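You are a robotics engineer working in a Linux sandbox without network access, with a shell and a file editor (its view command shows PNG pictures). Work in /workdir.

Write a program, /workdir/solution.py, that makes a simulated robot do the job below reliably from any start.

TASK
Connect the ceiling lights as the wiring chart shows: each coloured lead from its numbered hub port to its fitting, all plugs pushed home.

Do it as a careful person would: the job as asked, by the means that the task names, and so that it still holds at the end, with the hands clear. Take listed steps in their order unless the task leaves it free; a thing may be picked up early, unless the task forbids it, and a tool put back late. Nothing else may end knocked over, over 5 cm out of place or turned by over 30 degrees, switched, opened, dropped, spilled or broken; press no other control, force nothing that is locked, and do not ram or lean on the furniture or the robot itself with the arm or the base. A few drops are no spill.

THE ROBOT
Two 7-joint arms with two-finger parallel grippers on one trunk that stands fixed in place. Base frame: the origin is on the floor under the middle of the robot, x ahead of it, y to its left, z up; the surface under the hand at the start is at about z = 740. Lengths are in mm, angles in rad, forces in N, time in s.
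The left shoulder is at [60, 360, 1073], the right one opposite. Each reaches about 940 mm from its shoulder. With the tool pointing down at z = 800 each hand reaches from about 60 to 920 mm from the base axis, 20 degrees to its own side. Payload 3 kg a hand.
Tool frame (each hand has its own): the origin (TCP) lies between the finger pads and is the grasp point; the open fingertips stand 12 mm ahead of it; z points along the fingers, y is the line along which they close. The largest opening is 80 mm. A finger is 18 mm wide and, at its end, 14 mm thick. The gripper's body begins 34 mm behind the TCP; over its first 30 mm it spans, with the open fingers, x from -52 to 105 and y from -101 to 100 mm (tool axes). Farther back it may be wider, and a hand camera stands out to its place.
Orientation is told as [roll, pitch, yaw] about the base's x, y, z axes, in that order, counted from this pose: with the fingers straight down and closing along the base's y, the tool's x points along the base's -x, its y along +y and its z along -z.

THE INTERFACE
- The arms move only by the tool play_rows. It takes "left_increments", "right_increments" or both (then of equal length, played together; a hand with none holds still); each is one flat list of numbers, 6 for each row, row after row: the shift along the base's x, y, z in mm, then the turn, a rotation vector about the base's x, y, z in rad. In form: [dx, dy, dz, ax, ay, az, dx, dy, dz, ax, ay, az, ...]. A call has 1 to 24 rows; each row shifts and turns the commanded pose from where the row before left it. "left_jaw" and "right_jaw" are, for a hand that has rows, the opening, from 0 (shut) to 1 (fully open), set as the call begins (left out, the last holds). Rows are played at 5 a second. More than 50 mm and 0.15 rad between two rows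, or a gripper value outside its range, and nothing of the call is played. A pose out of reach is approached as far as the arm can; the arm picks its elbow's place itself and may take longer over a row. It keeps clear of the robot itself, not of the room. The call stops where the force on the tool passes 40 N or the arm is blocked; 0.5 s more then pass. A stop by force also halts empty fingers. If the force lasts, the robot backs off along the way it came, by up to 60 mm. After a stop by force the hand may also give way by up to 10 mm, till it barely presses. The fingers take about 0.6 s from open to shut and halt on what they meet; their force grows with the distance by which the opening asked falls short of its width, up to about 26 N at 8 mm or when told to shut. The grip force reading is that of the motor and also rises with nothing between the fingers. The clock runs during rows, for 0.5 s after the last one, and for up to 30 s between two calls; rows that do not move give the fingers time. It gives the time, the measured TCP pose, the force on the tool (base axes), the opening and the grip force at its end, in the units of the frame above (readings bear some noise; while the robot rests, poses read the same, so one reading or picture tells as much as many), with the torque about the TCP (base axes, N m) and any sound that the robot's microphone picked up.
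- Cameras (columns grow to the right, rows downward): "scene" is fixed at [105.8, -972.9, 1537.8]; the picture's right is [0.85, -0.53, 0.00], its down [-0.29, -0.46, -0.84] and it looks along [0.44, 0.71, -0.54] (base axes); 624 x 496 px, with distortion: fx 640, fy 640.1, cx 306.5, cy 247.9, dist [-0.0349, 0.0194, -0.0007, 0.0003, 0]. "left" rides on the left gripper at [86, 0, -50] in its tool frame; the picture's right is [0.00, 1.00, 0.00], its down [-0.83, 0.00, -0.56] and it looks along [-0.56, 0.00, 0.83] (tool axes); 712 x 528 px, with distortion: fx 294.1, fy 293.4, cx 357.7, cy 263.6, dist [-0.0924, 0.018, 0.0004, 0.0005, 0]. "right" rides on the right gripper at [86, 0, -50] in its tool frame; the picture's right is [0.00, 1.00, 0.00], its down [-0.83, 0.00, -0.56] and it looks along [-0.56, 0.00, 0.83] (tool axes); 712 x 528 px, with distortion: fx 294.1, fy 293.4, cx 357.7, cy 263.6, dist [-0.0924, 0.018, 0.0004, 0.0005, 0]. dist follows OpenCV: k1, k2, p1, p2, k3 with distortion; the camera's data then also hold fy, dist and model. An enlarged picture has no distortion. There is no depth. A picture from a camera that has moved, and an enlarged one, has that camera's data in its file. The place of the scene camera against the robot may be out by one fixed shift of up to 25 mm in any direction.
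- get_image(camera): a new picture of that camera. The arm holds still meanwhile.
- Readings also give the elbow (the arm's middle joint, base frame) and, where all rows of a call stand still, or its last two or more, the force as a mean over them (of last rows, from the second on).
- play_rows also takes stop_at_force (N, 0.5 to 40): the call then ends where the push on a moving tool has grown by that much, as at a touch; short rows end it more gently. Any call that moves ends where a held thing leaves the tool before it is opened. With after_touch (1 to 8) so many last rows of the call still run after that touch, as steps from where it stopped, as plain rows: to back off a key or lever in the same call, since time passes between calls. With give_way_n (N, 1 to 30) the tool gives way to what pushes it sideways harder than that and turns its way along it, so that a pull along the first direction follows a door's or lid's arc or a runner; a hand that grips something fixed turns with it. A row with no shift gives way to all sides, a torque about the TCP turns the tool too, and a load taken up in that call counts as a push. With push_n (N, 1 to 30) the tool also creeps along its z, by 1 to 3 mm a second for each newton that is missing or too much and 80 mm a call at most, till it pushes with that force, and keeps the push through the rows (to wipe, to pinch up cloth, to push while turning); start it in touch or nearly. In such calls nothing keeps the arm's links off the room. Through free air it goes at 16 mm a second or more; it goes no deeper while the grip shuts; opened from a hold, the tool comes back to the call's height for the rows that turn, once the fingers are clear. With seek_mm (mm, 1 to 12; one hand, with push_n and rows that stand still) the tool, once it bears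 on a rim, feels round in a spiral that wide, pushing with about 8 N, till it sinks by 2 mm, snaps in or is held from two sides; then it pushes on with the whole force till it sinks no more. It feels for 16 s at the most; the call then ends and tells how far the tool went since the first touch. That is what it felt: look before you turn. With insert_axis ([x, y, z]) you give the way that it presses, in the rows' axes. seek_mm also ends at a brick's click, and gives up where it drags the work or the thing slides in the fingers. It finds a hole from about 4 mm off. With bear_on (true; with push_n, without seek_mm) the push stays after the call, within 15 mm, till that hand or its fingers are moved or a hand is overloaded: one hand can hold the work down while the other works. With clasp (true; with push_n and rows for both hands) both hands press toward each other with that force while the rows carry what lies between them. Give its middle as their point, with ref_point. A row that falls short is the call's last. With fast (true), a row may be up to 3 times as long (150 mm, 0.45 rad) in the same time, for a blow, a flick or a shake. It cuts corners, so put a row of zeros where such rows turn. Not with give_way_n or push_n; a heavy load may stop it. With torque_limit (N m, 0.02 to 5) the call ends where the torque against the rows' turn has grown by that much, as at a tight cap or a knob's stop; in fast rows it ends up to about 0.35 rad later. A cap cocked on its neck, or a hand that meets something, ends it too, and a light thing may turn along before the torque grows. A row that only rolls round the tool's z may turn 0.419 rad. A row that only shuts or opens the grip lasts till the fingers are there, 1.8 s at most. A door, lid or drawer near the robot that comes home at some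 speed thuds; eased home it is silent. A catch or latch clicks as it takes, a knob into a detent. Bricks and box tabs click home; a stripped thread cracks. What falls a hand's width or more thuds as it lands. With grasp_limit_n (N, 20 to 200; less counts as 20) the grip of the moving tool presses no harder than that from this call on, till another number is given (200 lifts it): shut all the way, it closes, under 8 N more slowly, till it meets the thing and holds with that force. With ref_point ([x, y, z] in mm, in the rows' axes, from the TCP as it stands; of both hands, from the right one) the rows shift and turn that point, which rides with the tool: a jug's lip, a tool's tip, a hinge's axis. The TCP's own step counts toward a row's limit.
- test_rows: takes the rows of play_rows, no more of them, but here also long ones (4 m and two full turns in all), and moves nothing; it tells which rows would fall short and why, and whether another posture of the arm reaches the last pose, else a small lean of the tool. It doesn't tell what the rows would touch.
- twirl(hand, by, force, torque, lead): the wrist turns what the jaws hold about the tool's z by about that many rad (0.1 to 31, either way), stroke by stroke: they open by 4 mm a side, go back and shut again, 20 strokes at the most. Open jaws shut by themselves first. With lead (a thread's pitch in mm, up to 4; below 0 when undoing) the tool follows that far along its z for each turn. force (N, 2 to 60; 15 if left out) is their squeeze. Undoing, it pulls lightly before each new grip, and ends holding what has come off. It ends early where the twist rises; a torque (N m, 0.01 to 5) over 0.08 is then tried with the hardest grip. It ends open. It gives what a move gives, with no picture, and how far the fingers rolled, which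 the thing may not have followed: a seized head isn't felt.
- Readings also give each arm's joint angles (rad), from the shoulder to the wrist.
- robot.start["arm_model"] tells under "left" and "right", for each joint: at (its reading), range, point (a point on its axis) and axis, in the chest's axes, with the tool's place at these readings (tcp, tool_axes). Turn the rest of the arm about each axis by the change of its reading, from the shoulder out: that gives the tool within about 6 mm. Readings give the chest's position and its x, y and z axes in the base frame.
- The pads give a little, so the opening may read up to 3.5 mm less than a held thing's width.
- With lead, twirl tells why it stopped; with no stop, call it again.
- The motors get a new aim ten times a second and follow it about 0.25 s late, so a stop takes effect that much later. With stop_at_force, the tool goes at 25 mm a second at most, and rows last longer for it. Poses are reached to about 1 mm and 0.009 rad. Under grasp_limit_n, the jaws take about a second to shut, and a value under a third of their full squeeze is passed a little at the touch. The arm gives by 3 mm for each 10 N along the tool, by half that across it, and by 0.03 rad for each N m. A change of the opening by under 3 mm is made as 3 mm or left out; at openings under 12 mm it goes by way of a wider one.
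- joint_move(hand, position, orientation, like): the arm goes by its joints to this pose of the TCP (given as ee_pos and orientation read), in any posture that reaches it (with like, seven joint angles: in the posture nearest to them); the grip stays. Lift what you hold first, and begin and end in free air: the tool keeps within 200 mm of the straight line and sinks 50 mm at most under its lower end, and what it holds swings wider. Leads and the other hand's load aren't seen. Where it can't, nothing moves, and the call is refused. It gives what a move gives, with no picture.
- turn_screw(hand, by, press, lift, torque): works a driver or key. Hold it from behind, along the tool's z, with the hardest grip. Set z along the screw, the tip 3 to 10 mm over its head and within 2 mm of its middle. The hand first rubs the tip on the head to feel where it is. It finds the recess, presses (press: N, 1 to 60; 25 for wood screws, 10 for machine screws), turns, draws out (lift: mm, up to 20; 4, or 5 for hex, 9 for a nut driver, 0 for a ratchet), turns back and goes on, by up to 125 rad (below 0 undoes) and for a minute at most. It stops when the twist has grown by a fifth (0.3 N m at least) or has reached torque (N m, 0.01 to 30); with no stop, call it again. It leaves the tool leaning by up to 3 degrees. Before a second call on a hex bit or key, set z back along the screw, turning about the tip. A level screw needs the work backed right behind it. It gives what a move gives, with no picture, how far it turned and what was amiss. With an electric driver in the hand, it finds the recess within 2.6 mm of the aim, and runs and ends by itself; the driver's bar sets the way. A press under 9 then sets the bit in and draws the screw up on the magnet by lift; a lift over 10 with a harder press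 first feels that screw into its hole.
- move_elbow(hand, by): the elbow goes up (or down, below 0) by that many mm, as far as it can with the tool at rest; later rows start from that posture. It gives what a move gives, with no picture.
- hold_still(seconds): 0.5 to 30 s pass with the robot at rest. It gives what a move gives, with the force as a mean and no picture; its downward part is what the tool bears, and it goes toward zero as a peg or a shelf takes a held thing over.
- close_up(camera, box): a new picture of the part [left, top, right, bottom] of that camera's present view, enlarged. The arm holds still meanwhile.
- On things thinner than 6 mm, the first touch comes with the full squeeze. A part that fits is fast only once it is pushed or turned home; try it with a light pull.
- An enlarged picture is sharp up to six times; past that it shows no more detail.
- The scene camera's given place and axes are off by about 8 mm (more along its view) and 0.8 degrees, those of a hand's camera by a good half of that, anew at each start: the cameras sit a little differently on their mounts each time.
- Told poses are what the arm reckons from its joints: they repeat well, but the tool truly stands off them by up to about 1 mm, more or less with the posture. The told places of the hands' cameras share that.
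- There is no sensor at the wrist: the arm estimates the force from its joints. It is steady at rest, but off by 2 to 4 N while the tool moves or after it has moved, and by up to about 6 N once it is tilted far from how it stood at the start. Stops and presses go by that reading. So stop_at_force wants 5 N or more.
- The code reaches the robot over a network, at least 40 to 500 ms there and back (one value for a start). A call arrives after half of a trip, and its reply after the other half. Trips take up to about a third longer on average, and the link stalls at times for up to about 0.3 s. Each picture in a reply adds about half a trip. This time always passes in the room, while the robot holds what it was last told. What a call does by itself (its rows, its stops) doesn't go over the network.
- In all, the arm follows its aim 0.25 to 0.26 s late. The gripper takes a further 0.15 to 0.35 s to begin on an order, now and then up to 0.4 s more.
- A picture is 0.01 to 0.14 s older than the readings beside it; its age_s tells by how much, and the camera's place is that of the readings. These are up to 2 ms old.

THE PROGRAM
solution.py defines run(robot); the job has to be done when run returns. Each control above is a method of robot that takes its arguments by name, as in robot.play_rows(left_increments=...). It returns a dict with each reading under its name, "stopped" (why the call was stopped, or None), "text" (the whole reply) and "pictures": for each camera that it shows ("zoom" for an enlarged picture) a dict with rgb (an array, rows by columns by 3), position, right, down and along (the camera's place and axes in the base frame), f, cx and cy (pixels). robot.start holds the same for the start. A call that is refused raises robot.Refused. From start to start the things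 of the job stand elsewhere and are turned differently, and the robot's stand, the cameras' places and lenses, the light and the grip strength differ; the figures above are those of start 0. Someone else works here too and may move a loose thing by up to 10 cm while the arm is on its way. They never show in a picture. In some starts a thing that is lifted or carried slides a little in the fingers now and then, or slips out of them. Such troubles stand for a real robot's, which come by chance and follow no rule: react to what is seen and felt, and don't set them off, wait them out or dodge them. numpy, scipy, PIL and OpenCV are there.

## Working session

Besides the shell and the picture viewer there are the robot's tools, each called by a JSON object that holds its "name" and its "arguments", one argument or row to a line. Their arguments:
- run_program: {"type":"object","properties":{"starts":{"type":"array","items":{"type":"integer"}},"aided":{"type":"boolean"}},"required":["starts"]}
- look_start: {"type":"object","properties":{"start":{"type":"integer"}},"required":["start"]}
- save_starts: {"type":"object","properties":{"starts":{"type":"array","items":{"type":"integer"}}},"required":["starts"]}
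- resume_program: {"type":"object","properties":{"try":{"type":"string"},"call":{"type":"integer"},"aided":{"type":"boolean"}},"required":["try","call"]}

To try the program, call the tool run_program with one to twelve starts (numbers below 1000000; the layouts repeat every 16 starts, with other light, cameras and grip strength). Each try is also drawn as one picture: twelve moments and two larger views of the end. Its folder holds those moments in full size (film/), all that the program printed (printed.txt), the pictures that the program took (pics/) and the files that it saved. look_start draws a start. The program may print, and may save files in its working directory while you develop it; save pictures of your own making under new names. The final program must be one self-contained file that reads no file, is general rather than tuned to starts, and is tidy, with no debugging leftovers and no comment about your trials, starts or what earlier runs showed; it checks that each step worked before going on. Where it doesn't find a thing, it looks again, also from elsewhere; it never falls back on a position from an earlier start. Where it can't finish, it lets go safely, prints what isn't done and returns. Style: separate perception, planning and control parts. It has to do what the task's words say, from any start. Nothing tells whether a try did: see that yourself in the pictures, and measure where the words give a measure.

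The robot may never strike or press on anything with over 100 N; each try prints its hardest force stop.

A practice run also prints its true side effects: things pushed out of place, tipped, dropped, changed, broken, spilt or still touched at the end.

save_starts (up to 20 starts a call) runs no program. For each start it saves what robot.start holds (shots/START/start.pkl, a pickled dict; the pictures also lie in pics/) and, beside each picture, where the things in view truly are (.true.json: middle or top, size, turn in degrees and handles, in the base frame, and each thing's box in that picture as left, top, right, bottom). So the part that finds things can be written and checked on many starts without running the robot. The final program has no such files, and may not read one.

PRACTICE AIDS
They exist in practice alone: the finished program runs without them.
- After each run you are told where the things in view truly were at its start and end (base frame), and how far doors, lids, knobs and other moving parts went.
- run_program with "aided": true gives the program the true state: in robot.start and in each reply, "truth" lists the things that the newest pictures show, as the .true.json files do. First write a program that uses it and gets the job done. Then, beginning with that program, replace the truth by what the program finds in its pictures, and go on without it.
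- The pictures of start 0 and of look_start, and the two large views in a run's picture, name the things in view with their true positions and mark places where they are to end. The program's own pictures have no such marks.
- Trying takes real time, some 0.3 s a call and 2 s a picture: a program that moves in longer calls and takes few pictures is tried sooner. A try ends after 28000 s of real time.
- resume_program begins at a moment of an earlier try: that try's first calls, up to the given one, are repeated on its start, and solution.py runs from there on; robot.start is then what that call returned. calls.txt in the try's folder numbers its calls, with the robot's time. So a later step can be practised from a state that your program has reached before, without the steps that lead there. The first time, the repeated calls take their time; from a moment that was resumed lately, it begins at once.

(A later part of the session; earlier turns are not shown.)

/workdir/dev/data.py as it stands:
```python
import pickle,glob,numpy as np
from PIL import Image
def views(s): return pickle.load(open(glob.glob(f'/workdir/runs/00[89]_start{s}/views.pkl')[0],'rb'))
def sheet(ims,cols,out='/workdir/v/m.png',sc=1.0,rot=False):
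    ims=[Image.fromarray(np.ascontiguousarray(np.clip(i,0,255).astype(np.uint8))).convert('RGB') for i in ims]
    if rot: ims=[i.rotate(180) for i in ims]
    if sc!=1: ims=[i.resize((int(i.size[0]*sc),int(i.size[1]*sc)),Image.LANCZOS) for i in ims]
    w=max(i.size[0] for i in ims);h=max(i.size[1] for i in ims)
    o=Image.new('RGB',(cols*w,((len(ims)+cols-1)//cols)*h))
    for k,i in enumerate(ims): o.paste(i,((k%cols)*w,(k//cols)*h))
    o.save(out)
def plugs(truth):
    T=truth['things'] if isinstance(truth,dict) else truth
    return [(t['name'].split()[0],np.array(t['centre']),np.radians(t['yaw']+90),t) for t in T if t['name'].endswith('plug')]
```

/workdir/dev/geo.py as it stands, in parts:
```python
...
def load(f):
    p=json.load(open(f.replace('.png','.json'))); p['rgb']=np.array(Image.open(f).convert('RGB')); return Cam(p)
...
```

View /workdir/v/m.png

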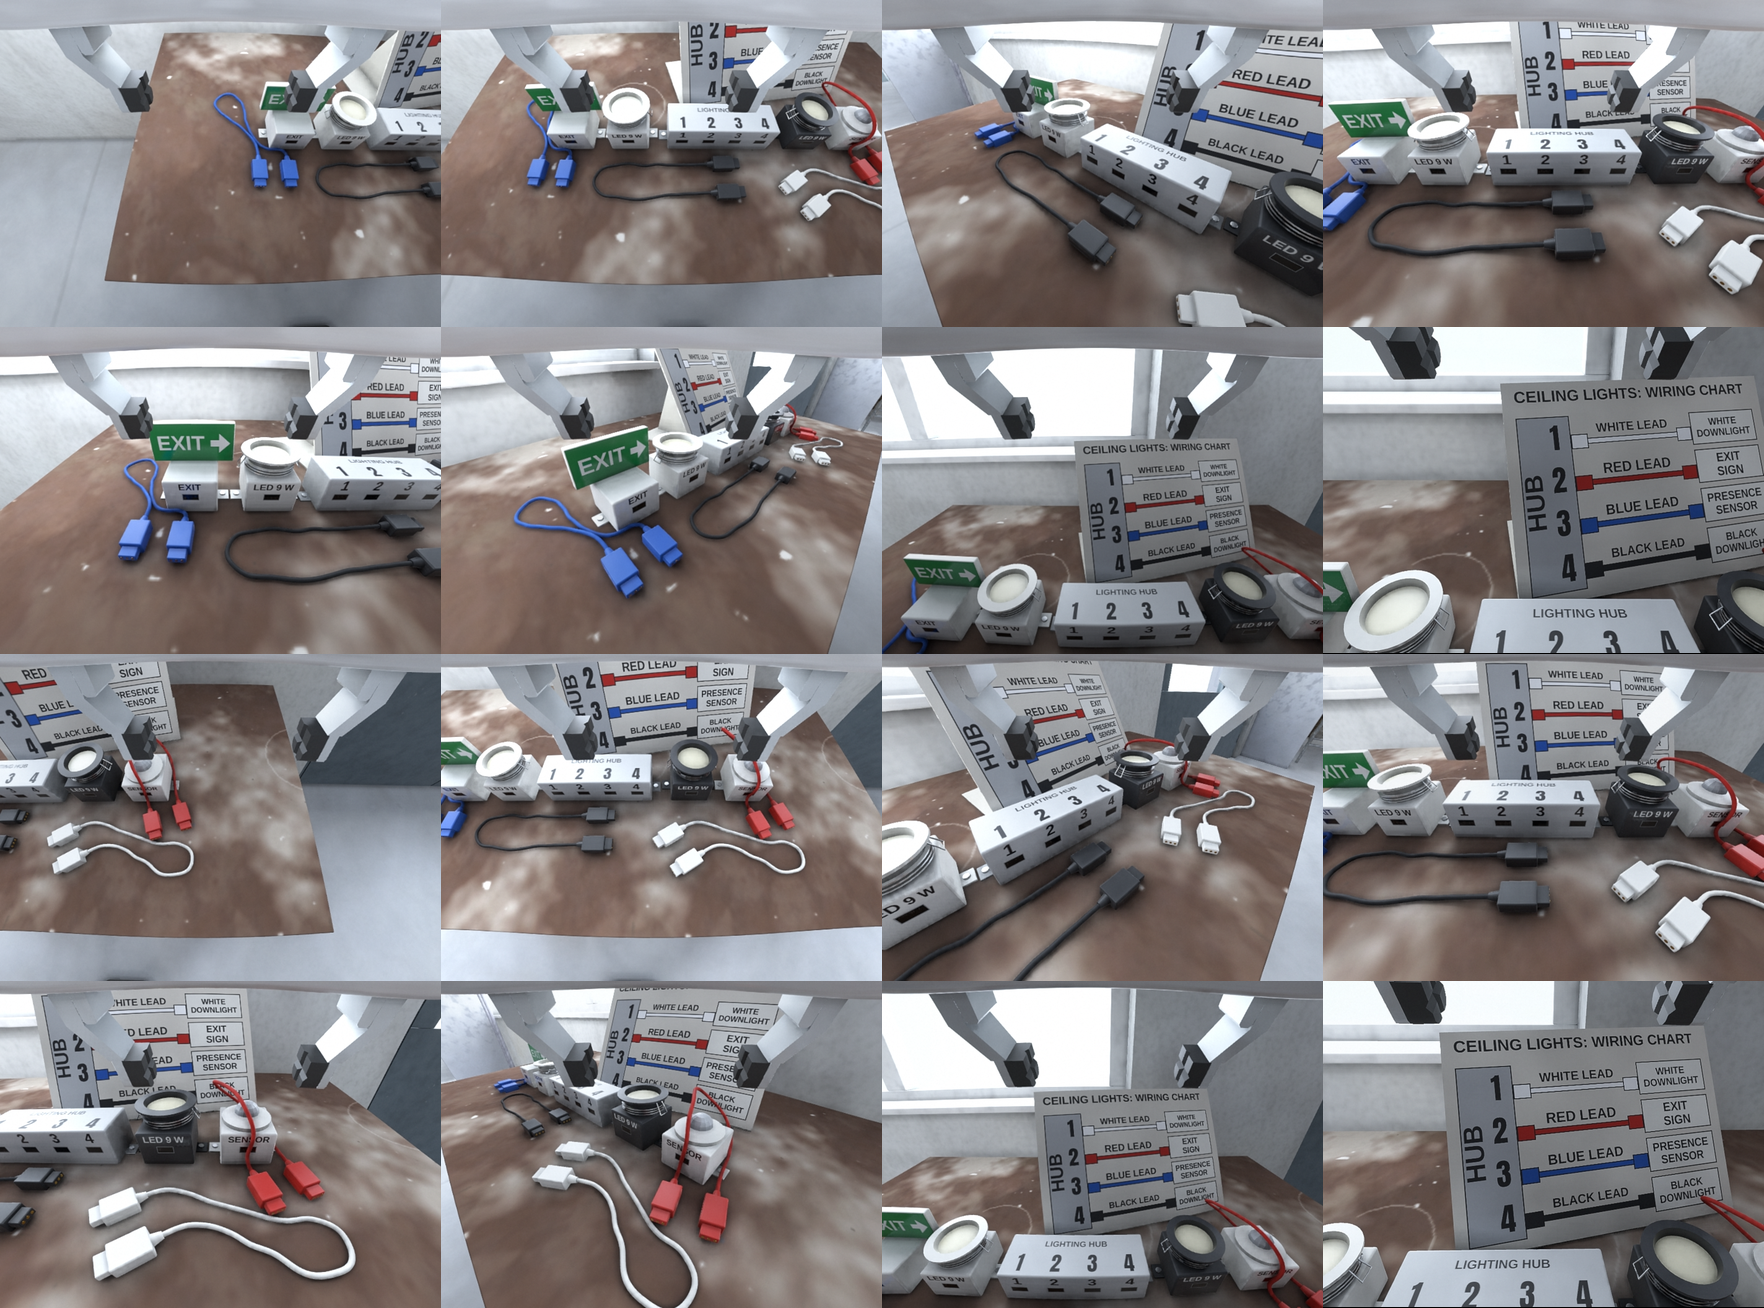

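```bash
mkdir -p /workdir/dev/src; cd /workdir; cat > dev/src/00_head.py <<'E'
"""Connect the ceiling lights as the wiring chart shows.

Lengths are in mm and angles in rad, in the robot's base frame.  A heading is
the direction of a plug's nose, counted from the base's x axis.
"""
import itertools
from dataclasses import dataclass, field

import cv2
import numpy as np
from PIL import Image, ImageDraw, ImageFont
from scipy.optimize import least_squares, linear_sum_assignment, minimize
from scipy.spatial.transform import Rotation

HANDS = ("left", "right")
SIDE = {"left": 1, "right": -1}
UP = np.array([0.0, 0.0, 1.0])

# The parts.  A plug's frame: origin in the middle of its length, x along its nose, z up.
PLUG_WIDTH, PLUG_HEIGHT = 28.0, 18.0
PLUG_REAR, PLUG_SHOULDER, PLUG_TIP = -26.5, 13.5, 26.5
SOCKET_WIDTH, SOCKET_HEIGHT, SOCKET_LEVEL = 22.5, 10.5, 30.0
NOMINAL_TABLE = 740.0


class Trouble(Exception):
    """A step did not work."""


E
cat > dev/src/10_geometry.py <<'E'
# ======================================================================
# Geometry
# ======================================================================

TOOL_DOWN = np.diag([-1.0, 1.0, -1.0])


def turned(axes, angles):
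    return Rotation.from_euler(axes, angles).as_matrix()


def wrapped(angle):
    return (angle + np.pi) % (2 * np.pi) - np.pi


def along(heading):
    return np.array([np.cos(heading), np.sin(heading), 0.0])


def across(heading):
    return along(heading + np.pi / 2)


def grid(*axes):
    return np.stack(np.meshgrid(*axes, indexing="ij"), -1).astype(float)


@dataclass
class Pose:
    """A frame: its origin and its axes, as columns."""
    origin: np.ndarray
    axes: np.ndarray

    def __matmul__(self, other):
        return Pose(self.place(other.origin), self.axes @ other.axes)

    def place(self, points):
        return np.asarray(points) @ self.axes.T + self.origin

    def inverse(self):
        return Pose(-self.origin @ self.axes, self.axes.T)

    def shifted(self, by):
        return Pose(self.origin + by, self.axes)

    @property
    def heading(self):
        return np.arctan2(self.axes[1, 0], self.axes[0, 0])


def level_pose(origin, heading):
    return Pose(np.array(origin, float), turned("z", heading))


def tool_pose(origin, yaw=0.0, tilt=0.0):
    """The tool pointing down, its camera looking along yaw, its fingers tilted that way."""
    return Pose(np.array(origin, float), turned("yz", [-tilt, yaw]) @ TOOL_DOWN)


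class View:
    """A picture with its camera, corrected by the mount's error (turn and shift, camera axes)."""

    def __init__(self, picture, mount=np.zeros(6)):
        self.picture = picture
        self.rgb = np.ascontiguousarray(picture["rgb"])
        told = Rotation.from_matrix(np.array([picture["right"], picture["down"], picture["along"]]).T)
        self.origin = np.array(picture["position"], float) + told.apply(mount[3:])
        self.axes = (told * Rotation.from_rotvec(mount[:3])).as_matrix()
        self.focal = np.array([picture["f"], picture.get("fy", picture["f"])], float)
        self.centre = np.array([picture["cx"], picture["cy"]], float)
        self.lens = np.array(picture.get("dist", np.zeros(5)), float)

    def project(self, points):
        """Pixels of the points; those behind the camera or far aside land outside the picture."""
        local = (np.asarray(points, float) - self.origin) @ self.axes
        depth = np.maximum(local[..., 2], 1e-3)
        x, y = np.clip(local[..., 0] / depth, -2.2, 2.2), np.clip(local[..., 1] / depth, -2.2, 2.2)
        k1, k2, p1, p2, k3 = self.lens
        r = x * x + y * y
        radial = 1 + r * (k1 + r * (k2 + r * k3))
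        bent = [x * radial + 2 * p1 * x * y + p2 * (r + 2 * x * x),
                y * radial + p1 * (r + 2 * y * y) + 2 * p2 * x * y]
        return np.stack(bent, -1) * self.focal + self.centre

    def local_rays(self, pixels):
        matrix = np.array([[self.focal[0], 0, self.centre[0]], [0, self.focal[1], self.centre[1]], [0, 0, 1]])
        flat = cv2.undistortPointsIter(np.asarray(pixels, float).reshape(-1, 1, 2), matrix, self.lens,
                                       None, None, (3, 30, 1e-6)).reshape(-1, 2)
        rays = np.c_[flat, np.ones(len(flat))]
        return rays / np.linalg.norm(rays, axis=1, keepdims=True)

    def sample(self, image, points):
        """The image's values at a sheet of points, NaN outside the picture."""
        pixels = self.project(points).astype(np.float32)
        return cv2.remap(image, pixels[..., 0], pixels[..., 1], cv2.INTER_LINEAR, borderValue=(np.nan,) * 4)

    def unhidden(self):
        """Mask of the pixels that the open gripper does not cover."""
        rows, columns = np.indices(self.rgb.shape[:2])
        x, y = (columns - self.centre[0]) / self.focal[0], (rows - self.centre[1]) / self.focal[1]
        return (y < 0.24) | ((abs(x) < 0.26) & (y < 0.68))


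E
cat > dev/src/20_calib.py <<'E'
# ======================================================================
# Perception: the cameras' mounts and the table
# ======================================================================

def calibrate(pictures):
    """The mount error of one hand's camera, from features shared by its pictures, and those features' places."""
    views = [View(picture) for picture in pictures]
    sift = cv2.SIFT_create(contrastThreshold=0.01, enable_precise_upscale=True)
    features = []
    for view in views:
        keys, codes = sift.detectAndCompute(cv2.cvtColor(view.rgb, cv2.COLOR_RGB2GRAY),
                                            view.unhidden().astype(np.uint8))
        features.append((view.local_rays([key.pt for key in keys]), codes))
    which, rays = [], []
    for a, b in itertools.combinations(range(len(views)), 2):
        for best, second in cv2.BFMatcher().knnMatch(features[a][1], features[b][1], k=2):
            if best.distance < 0.75 * second.distance:
                which.append((a, b))
                rays.append((features[a][0][best.queryIdx], features[b][0][best.trainIdx]))
    origins = np.array([view.origin for view in views])[np.array(which)]
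    axes = np.array([view.axes for view in views])[np.array(which)]
    rays = np.array(rays)

    def meet(mount):
        """For each pair of rays: the miss in pixels, the two ranges and the meeting point."""
        start = origins + axes @ mount[3:]
        way = np.einsum("npij,npj->npi", axes, rays @ Rotation.from_rotvec(mount[:3]).as_matrix().T)
        base, normal = start[:, 1] - start[:, 0], np.cross(way[:, 0], way[:, 1])
        size = np.linalg.norm(normal, axis=1) + 1e-9
        ranges = np.einsum("npi,ni->np", np.cross(base[:, None], way[:, ::-1]), normal) / size[:, None] ** 2
        miss = (normal * base).sum(1) / size / np.linalg.norm(ranges, axis=1) * views[0].focal[0]
        return miss, ranges, start[:, 0] + way[:, 0] * ranges[:, :1]

    mount = np.zeros(6)
    miss, ranges, _ = meet(mount)
    sound = (abs(miss) < 10) & (ranges.min(1) > 80) & (ranges.max(1) < 900)
    origins, axes, rays = origins[sound], axes[sound], rays[sound]
    usual = np.array([0.008] * 3 + [3.0] * 3)
    for scale in (2.0, 0.5):
        mount = least_squares(lambda m: np.r_[meet(m)[0], 0.3 * m / usual], mount,
                              loss="cauchy", f_scale=scale, x_scale=usual).x
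    miss, _, points = meet(mount)
    return mount, points[abs(miss) < 1]


def table_level(points):
    heights = points[abs(points[:, 2] - NOMINAL_TABLE) < 25, 2]
    if len(heights) < 10:
        return NOMINAL_TABLE
    crowded = heights[(abs(heights - heights[:, None]) < 1.5).sum(1).argmax()]
    return float(np.median(heights[abs(heights - crowded) < 3]))


E
cat > dev/lib.py <<'E'
import glob,sys,time,pickle
sys.path.insert(0,'/workdir/dev')
from data import *
for _f in sorted(glob.glob('/workdir/dev/src/*.py')):
    exec(compile(open(_f).read(),_f,'exec'))
def calibrated(s):
    C=pickle.load(open('/workdir/dev/C.pkl','rb'))[s]
    V=views(s)
    for v in V: v['view']=View(v['pic'],C[v['hand']])
    return V,C['table']
E
cat > dev/t_cal.py <<'E'
from lib import *
C={}
for s in range(16):
    V=views(s); C[s]={}; P=[]; t=time.time(); o=[]
    for h in HANDS:
        m,p=calibrate([v['pic'] for v in V if v['hand']==h and v['tag'] in('survey','chart')])
        C[s][h]=m; P.append(p); o.append((len(p),np.degrees(m[:3]).round(2),m[3:].round(1),round(table_level(p),1)))
    C[s]['table']=table_level(np.vstack(P))
    print(s,*o,round(C[s]['table'],1),round(time.time()-t,1))
pickle.dump(C,open('/workdir/dev/C.pkl','wb'))
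E
cd dev; python3 t_cal.py
```

```text
0 (764, array([ 0.36, -0.35, -0.18]), array([ 0.3, -0.5,  5.7]), 740.2) (1065, array([-0.41,  0.17, -0.1 ]), array([-3. ,  2.1, -3.2]), 740.7) 740.4 1.9
1 (780, array([-0.5 , -0.16, -0.13]), array([ 0.5,  0.7, -5.6]), 739.3) (825, array([ 0.08, -0.58, -0.15]), array([ 4.7,  0.2, -1.3]), 740.2) 739.6 1.7
2 (659, array([ 0.37, -0.08,  0.26]), array([-0.4,  3.3,  4.2]), 740.5) (879, array([ 0.07, -0.3 , -0.29]), array([-2.2, -1. , -3. ]), 740.1) 740.3 1.6
3 (645, array([ 0.09,  0.31, -0.53]), array([-1.7,  2.6,  0.7]), 739.2) (871, array([-0.04, -0.05, -0.49]), array([ 1.3,  2.9, -3.9]), 741.0) 740.3 2.1
4 (766, array([-0.51,  0.4 , -0.07]), array([0.8, 2.8, 3. ]), 739.0) (600, array([ 0.12,  0.  , -0.18]), array([-1.7,  1.2, -0.6]), 740.0) 739.3 1.6
5 (786, array([ 0.05, -0.23,  0.09]), array([  0.9,   0.5, -10.6]), 739.3) (809, array([-0.59, -0.19, -0.28]), array([ 0.5,  1.1, -3.2]), 741.2) 739.7 2.1
6 (805, array([ 0.17, -0.29,  0.05]), array([ 3.4,  2.8, -3.8]), 739.7) (1176, array([-0.33,  0.09, -0.06]), array([-2.8,  1.9, -3.5]), 740.6) 740.3 2.2
7 (754, array([-0.25,  0.16, -0.34]), array([-0.1,  1.4, -5.8]), 739.9) (673, array([-0.15, -0.01, -0.56]), array([ 4.2,  2.1, -2.5]), 742.0) 740.1 1.9
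8 (716, array([-0.38,  0.02, -0.75]), array([ 3.9,  2. , -2.6]), 739.9) (728, array([ 0.11, -0.17, -0.16]), array([ 1.6,  0.8, -6. ]), 740.9) 740.2 2.2
9 (880, array([-0.11, -0.06,  0.17]), array([1.1, 3.2, 3.3]), 740.4) (591, array([ 0.1 , -0.14, -0.39]), array([-3.2, -0.6,  2.5]), 740.7) 740.6 1.7
10 (855, array([-0.78, -0.13, -0.25]), array([-1.3, -1.9, -4.4]), 740.0) (789, array([ 0.03,  0.4 , -0.23]), array([ 0.6, -4.6, -0.1]), 740.7) 740.4 2.1
11 (877, array([0.51, 0.13, 0.02]), array([-4.2, -0.3, -4.8]), 740.0) (833, array([ 0.44, -0.14, -0.02]), array([0.1, 0.3, 5.7]), 739.9) 739.9 2.1
12 (714, array([-0.25,  0.75,  0.07]), array([ 0.7,  2.9, -0.3]), 740.9) (854, array([ 0.04, -0.18,  0.2 ]), array([-1.3,  1.4, -4.6]), 740.6) 740.7 2.3
13 (623, array([-0.2 , -0.08, -0.12]), array([-1.1, -1.4,  6.1]), 740.8) (775, array([-0.21, -0.05, -0.6 ]), array([-3.2, -1.1, -5.9]), 740.4) 740.5 1.8
14 (843, array([0.01, 0.62, 0.12]), array([2.9, 3. , 0.4]), 739.6) (844, array([-0.06,  0.33, -0.06]), array([-1.5, -0.9, -7.9]), 741.5) 740.3 2.0
15 (982, array([ 0.19, -0.08, -0.06]), array([ 2. ,  1.8, -3.9]), 740.0) (728, array([-0.43, -0.05, -0.41]), array([0.4, 0.7, 6.2]), 740.8) 740.5 1.8
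```

```bash
cd /workdir/dev; cat > t.py <<'E'
from lib import *
ims=[]
for s in (0,1,3,7,9,12):
    V,tz=calibrated(s)
    for k in (3,4,11,12):
        v=V[k]['view']; yc=v.origin[1]
        G=grid([775],np.arange(yc+150,yc-150,-0.35),np.arange(805,735,-0.35))[0].transpose(1,0,2)
        im=np.nan_to_num(v.sample(v.rgb.astype(np.float32),G))
        im=255*(im/255)**0.7
        im[100,::6]=(255,0,0)
        ims.append(im)
sheet(ims,2)
E
python3 t.py
```

```text
(no output)
```

View /workdir/v/m.png

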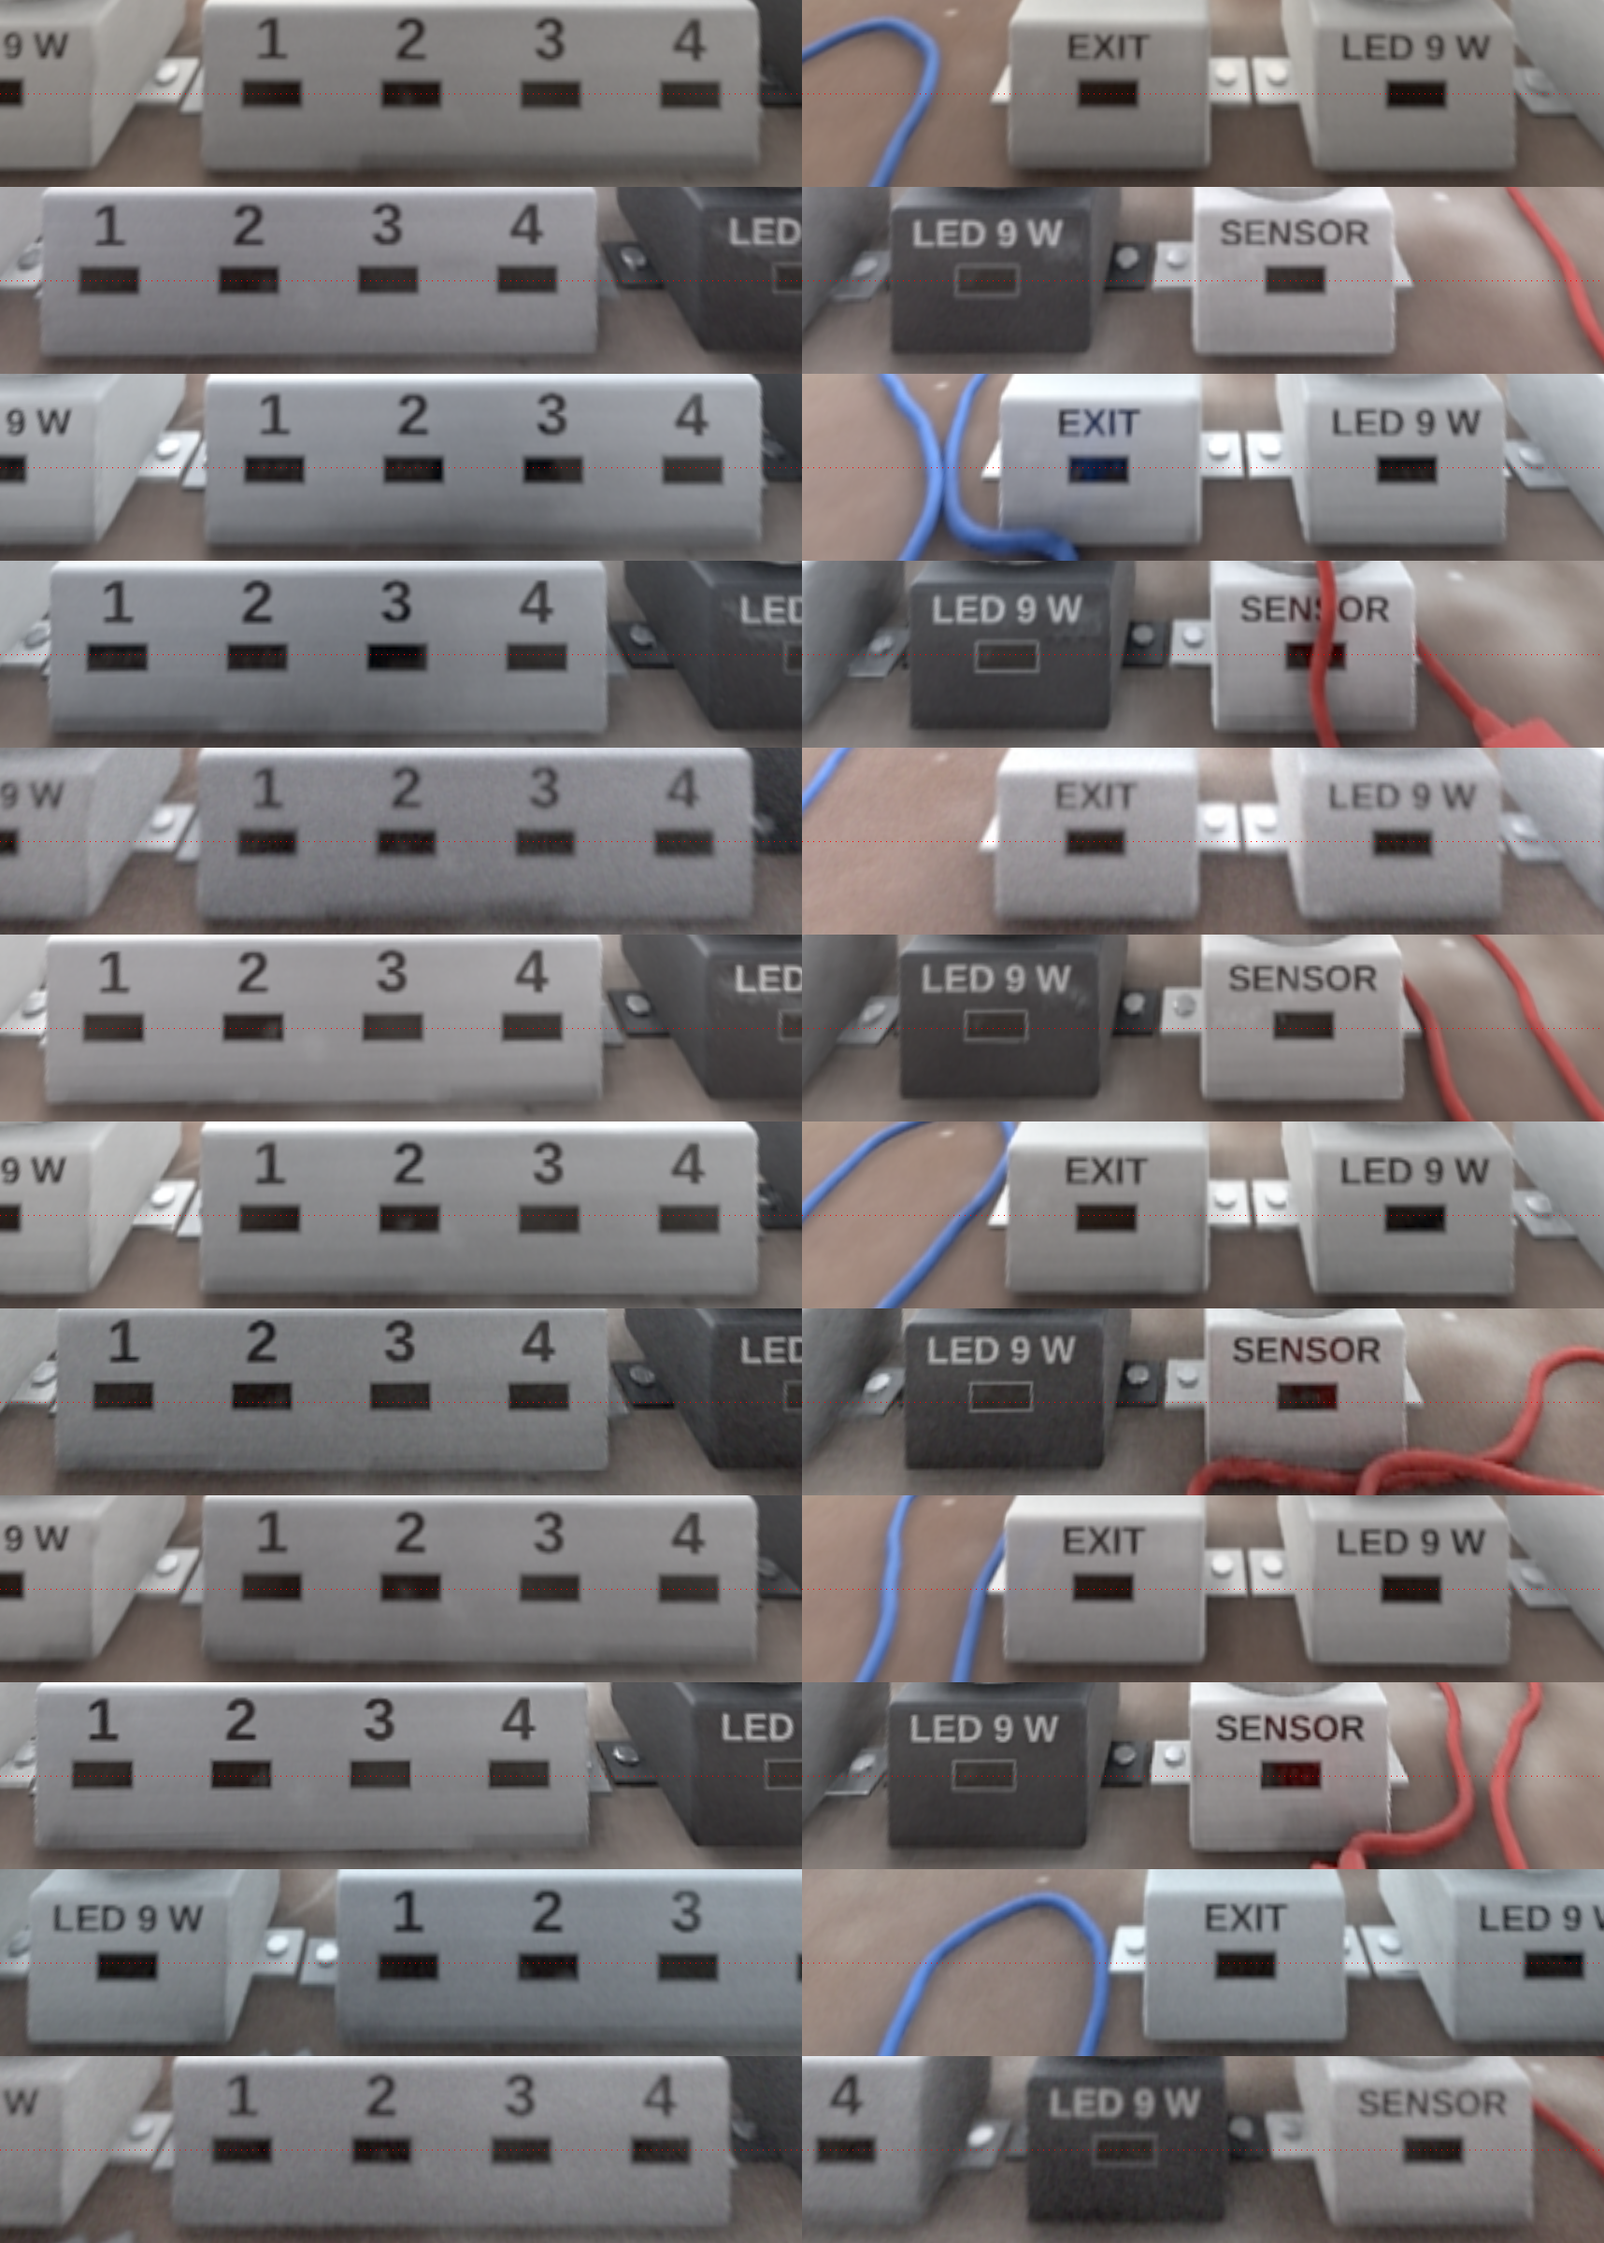

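```bash
cd /workdir/dev; cat > src/30_row.py <<'E'
# ======================================================================
# Perception: sockets, labels and the wiring chart
# ======================================================================

COLOURS = ("white", "red", "blue", "black")
PORTS = ("1", "2", "3", "4")
# For each fitting: the label over its socket and the first word of its name on the chart.
FITTINGS = {"exit sign": ("EXIT", "EXIT"), "presence sensor": ("SENSOR", "PRESENCE"),
            "white downlight": ("LED 9 W", "WHITE"), "black downlight": ("LED 9 W", "BLACK")}


def brightness(view):
    return view.rgb.max(2).astype(np.float32)


def face_sheet(pose, wide, low, high, step):
    """Points of an upright face round the pose's origin, laid out as a picture seen from the front."""
    z, y = np.meshgrid(np.arange(high, low - step / 2, -step), np.arange(wide, -wide - step / 2, -step),
                       indexing="ij")
    return pose.place(np.stack([0 * y, y, z], -1))


def socket_likeness(view, image, pose, wide, high, step):
    """How much each point of the face looks like a socket: a dark slot, or a light rim on a dark box."""
    pattern = face_sheet(level_pose((0, 0, 0), 0), 16, -9, 9, step)
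    edge = np.maximum(abs(pattern[..., 1]) - SOCKET_WIDTH / 2, abs(pattern[..., 2]) - SOCKET_HEIGHT / 2)
    face = view.sample(image, face_sheet(pose, wide + 16, -high - 9, high + 9, step))
    seen = np.isfinite(face)
    face = np.where(seen, face, 0)
    likeness = np.maximum(*(cv2.matchTemplate(face, shape.astype(np.float32), cv2.TM_CCOEFF_NORMED) for shape in
                            (np.tanh(edge + 0.3), np.exp(-(edge - 0.3) ** 2) + 0.2 * (edge > 0))))
    whole = cv2.matchTemplate(seen.astype(np.float32), np.ones(edge.shape, np.float32), cv2.TM_CCORR) > edge.size - 1
    return np.where(whole, likeness, 0), whole


def sharpness(view, points):
    """Weight of a view for points on a face that looks toward the robot: more when near and square on."""
    way = points - view.origin
    return (np.maximum(way[..., 0], 0) * 200 ** 2 / np.linalg.norm(way, axis=-1) ** 3) ** 2


def find_sockets(views, table):
    """Poses of the eight sockets, with x into the socket."""
    images = [np.where(view.unhidden(), brightness(view), np.nan) for view in views]

    def swept(pose, wide, high, step):
        sheet = face_sheet(pose, wide, -high, high, step)
        total, weights = 0, 0.1
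        for view, image in zip(views, images):
            likeness, whole = socket_likeness(view, image, pose, wide, high, step)
            weight = whole * sharpness(view, sheet)
            total = total + weight * cv2.GaussianBlur(cv2.dilate(likeness, np.ones((3, 3))), (3, 3), 0)
            weights = weights + weight
        return total / weights, sheet

    def peaks(layers, count):
        scores, points = (np.concatenate([layer[k].reshape((-1,) + layer[k].shape[2:]) for layer in layers])
                          for k in (0, 1))
        for _ in range(count):
            best = scores.argmax()
            yield scores[best], points[best]
            scores[abs(points[:, 1] - points[best, 1]) < 40] = -1

    level = table + SOCKET_LEVEL
    rough = [point for _, point in peaks([swept(level_pose((x, 0, level), 0), 510, 1.5, 1.5)
                                          for x in np.arange(660, 880, 3)], 5)]
    slope = np.median([(a[0] - b[0]) / (a[1] - b[1]) for a, b in itertools.combinations(rough, 2)])
    face = np.median([point[0] - slope * point[1] for point in rough])
    found = list(peaks([swept(level_pose((face + shift, 0, level), -slope), 510, 3, 0.75)
                        for shift in np.arange(-6, 6.1)], len(PORTS) + len(FITTINGS)))
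    if min(score for score, _ in found) < 0.45:
        raise Trouble("not all sockets can be seen")
    points = np.array([point for _, point in found])
    slope, face = np.polyfit(points[:, 1], points[:, 0], 1)
    return [level_pose((face + slope * y, y, np.median(points[:, 2])), -slope) for y in points[:, 1]]


def cropped(ink):
    rows, columns = np.nonzero(ink > 0.4 * np.percentile(ink, 98))
    return ink[rows.min():rows.max() + 1, columns.min():columns.max() + 1]


def lettering(text):
    sheet = Image.new("L", (60 * len(text) + 20, 90))
    ImageDraw.Draw(sheet).text((10, 10), text, 255, ImageFont.load_default(60), stroke_width=2)
    return cropped(np.array(sheet, np.float32))


def text_likeness(ink, letters):
    """How well a cropped line of ink matches cropped lettering, at most 1."""
    size = (round(20 * letters.shape[1] / letters.shape[0]), 20)
    pair = [cv2.GaussianBlur(cv2.resize(image, size, interpolation=cv2.INTER_AREA), (0, 0), 1.6, sigmaY=0.8)
            for image in (ink, letters)]
    stretch = np.log(ink.shape[1] / ink.shape[0] * size[1] / size[0])
    return np.corrcoef(pair[0].ravel(), pair[1].ravel())[0, 1] - 0.5 * stretch ** 2


def name_sockets(views, poses):
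    """The sockets by name, from the label over each and the shade of its box."""
    inks, shades = [], []
    for pose in poses:
        sheet = face_sheet(pose, 30, 8, 28, 0.4)
        faces = [view.sample(np.where(view.unhidden(), brightness(view), np.nan), sheet)
                 for view in sorted(views, key=lambda view: -sharpness(view, pose.origin))]
        faces = [face for face in faces if np.isfinite(face).all()][:3]
        shades.append(np.median(faces))
        inks.append(faces)
    dark = int(np.argmin(shades))
    names = list(PORTS) + list(FITTINGS)
    letters = [lettering(FITTINGS[name][0] if name in FITTINGS else name) for name in names]
    scores = np.zeros((len(poses), len(names)))
    for k, faces in enumerate(inks):
        lines = [cropped(main_line(printed(255 - face if k == dark else face, 13))) for face in faces]
        scores[k] = [max(text_likeness(line, text) for line in lines) for text in letters]
        scores[k] -= [(name == "black downlight") != (k == dark) for name in names]
    rows, columns = linear_sum_assignment(-scores)
    if scores[rows, columns].min() < 0.2:
        raise Trouble("not all labels on the boxes can be read")
    name_sockets.scores = scores[:, columns]
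    return {names[column]: poses[row] for row, column in zip(rows, columns)}


def printed(image, stroke):
    """How much darker than the paper round it each pixel is."""
    return 1 - image / (cv2.morphologyEx(image, cv2.MORPH_CLOSE, np.ones((stroke, stroke))) + 1)


def main_line(ink):
    """The ink without the marks that reach the patch's border."""
    _, marks = cv2.connectedComponents((ink > 0.4 * np.percentile(ink, 98)).astype(np.uint8))
    outer = np.setdiff1d(np.r_[marks[0], marks[-1], marks[:, 0], marks[:, -1]], 0)
    inner = np.where(cv2.dilate(np.isin(marks, outer).astype(np.uint8), np.ones((3, 3))), 0, ink)
    return inner if (inner > 0.4 * np.percentile(ink, 98)).any() else ink


E
cat > t_row.py <<'E'
from lib import *
np.set_printoptions(precision=2,suppress=True,linewidth=200)
S={}
for s in range(16):
    V,tz=calibrated(s); t=time.time()
    W=[v['view'] for v in V if v['tag']=='survey']
    try:
        P=find_sockets(W,tz); N=name_sockets(W,P)
    except Trouble as e: print(s,e); continue
    o=np.mean([p.origin[1] for p in P]); sc=name_sockets.scores
    S[s]={k:(p.origin,p.heading) for k,p in N.items()}
    print(s,P[0].origin[[0,2]],round(np.degrees(P[0].heading),2),round(o,1),{k[:5]:round(float(p.origin[1]-o),1) for k,p in sorted(N.items())},np.diag(sc).min().round(2),(np.diag(sc)-(sc-9*np.eye(8)).max(1)).min().round(2),round(time.time()-t,1))
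pickle.dump(S,open('S.pkl','wb'))
E
python3 t_row.py
```

```text
0 not all labels on the boxes can be read
1 not all labels on the boxes can be read
2 not all labels on the boxes can be read
3 not all labels on the boxes can be read
4 not all labels on the boxes can be read
5 not all labels on the boxes can be read
6 not all labels on the boxes can be read
7 not all labels on the boxes can be read
8 not all labels on the boxes can be read
9 not all labels on the boxes can be read
10 not all labels on the boxes can be read
11 not all labels on the boxes can be read
12 not all labels on the boxes can be read
13 not all labels on the boxes can be read
14 not all labels on the boxes can be read
15 not all labels on the boxes can be read
```

```bash
cd /workdir/dev; cat > t.py <<'E'
from lib import *
np.set_printoptions(precision=2,suppress=True,linewidth=200)
V,tz=calibrated(1)
W=[v['view'] for v in V if v['tag']=='survey']
t=time.time();P=find_sockets(W,tz);print(time.time()-t)
print([p.origin for p in P])
ims=[]
for pose in P:
    sh = face_sheet(pose, 30, 8, 28, 0.4)
    faces = [view.sample(np.where(view.unhidden(), brightness(view), np.nan), sh) for view in sorted(W, key=lambda view: -sharpness(view, pose.origin))]
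    faces = [face for face in faces if np.isfinite(face).all()][:3]
    for f in faces: ims+= [f, cropped(main_line(printed(f,13)))*255]
ims+=[cv2.resize(lettering(t),None,fx=.6,fy=.6) for t in ('1','2','3','4','EXIT','LED 9 W')]
sheet(ims,6,sc=1.5)
E
python3 t.py
```

```text
1.810884952545166
[array([773.78,  26.25, 770.32]), array([773.72, -25.5 , 770.32]), array([773.83,  78.  , 770.32]), array([773.67, -77.25, 770.32]), array([773.93, 182.25, 770.32]), array([774.05, 296.25, 770.32]), array([ 773.57, -181.5 ,  770.32]), array([ 773.45, -296.25,  770.32])]
```

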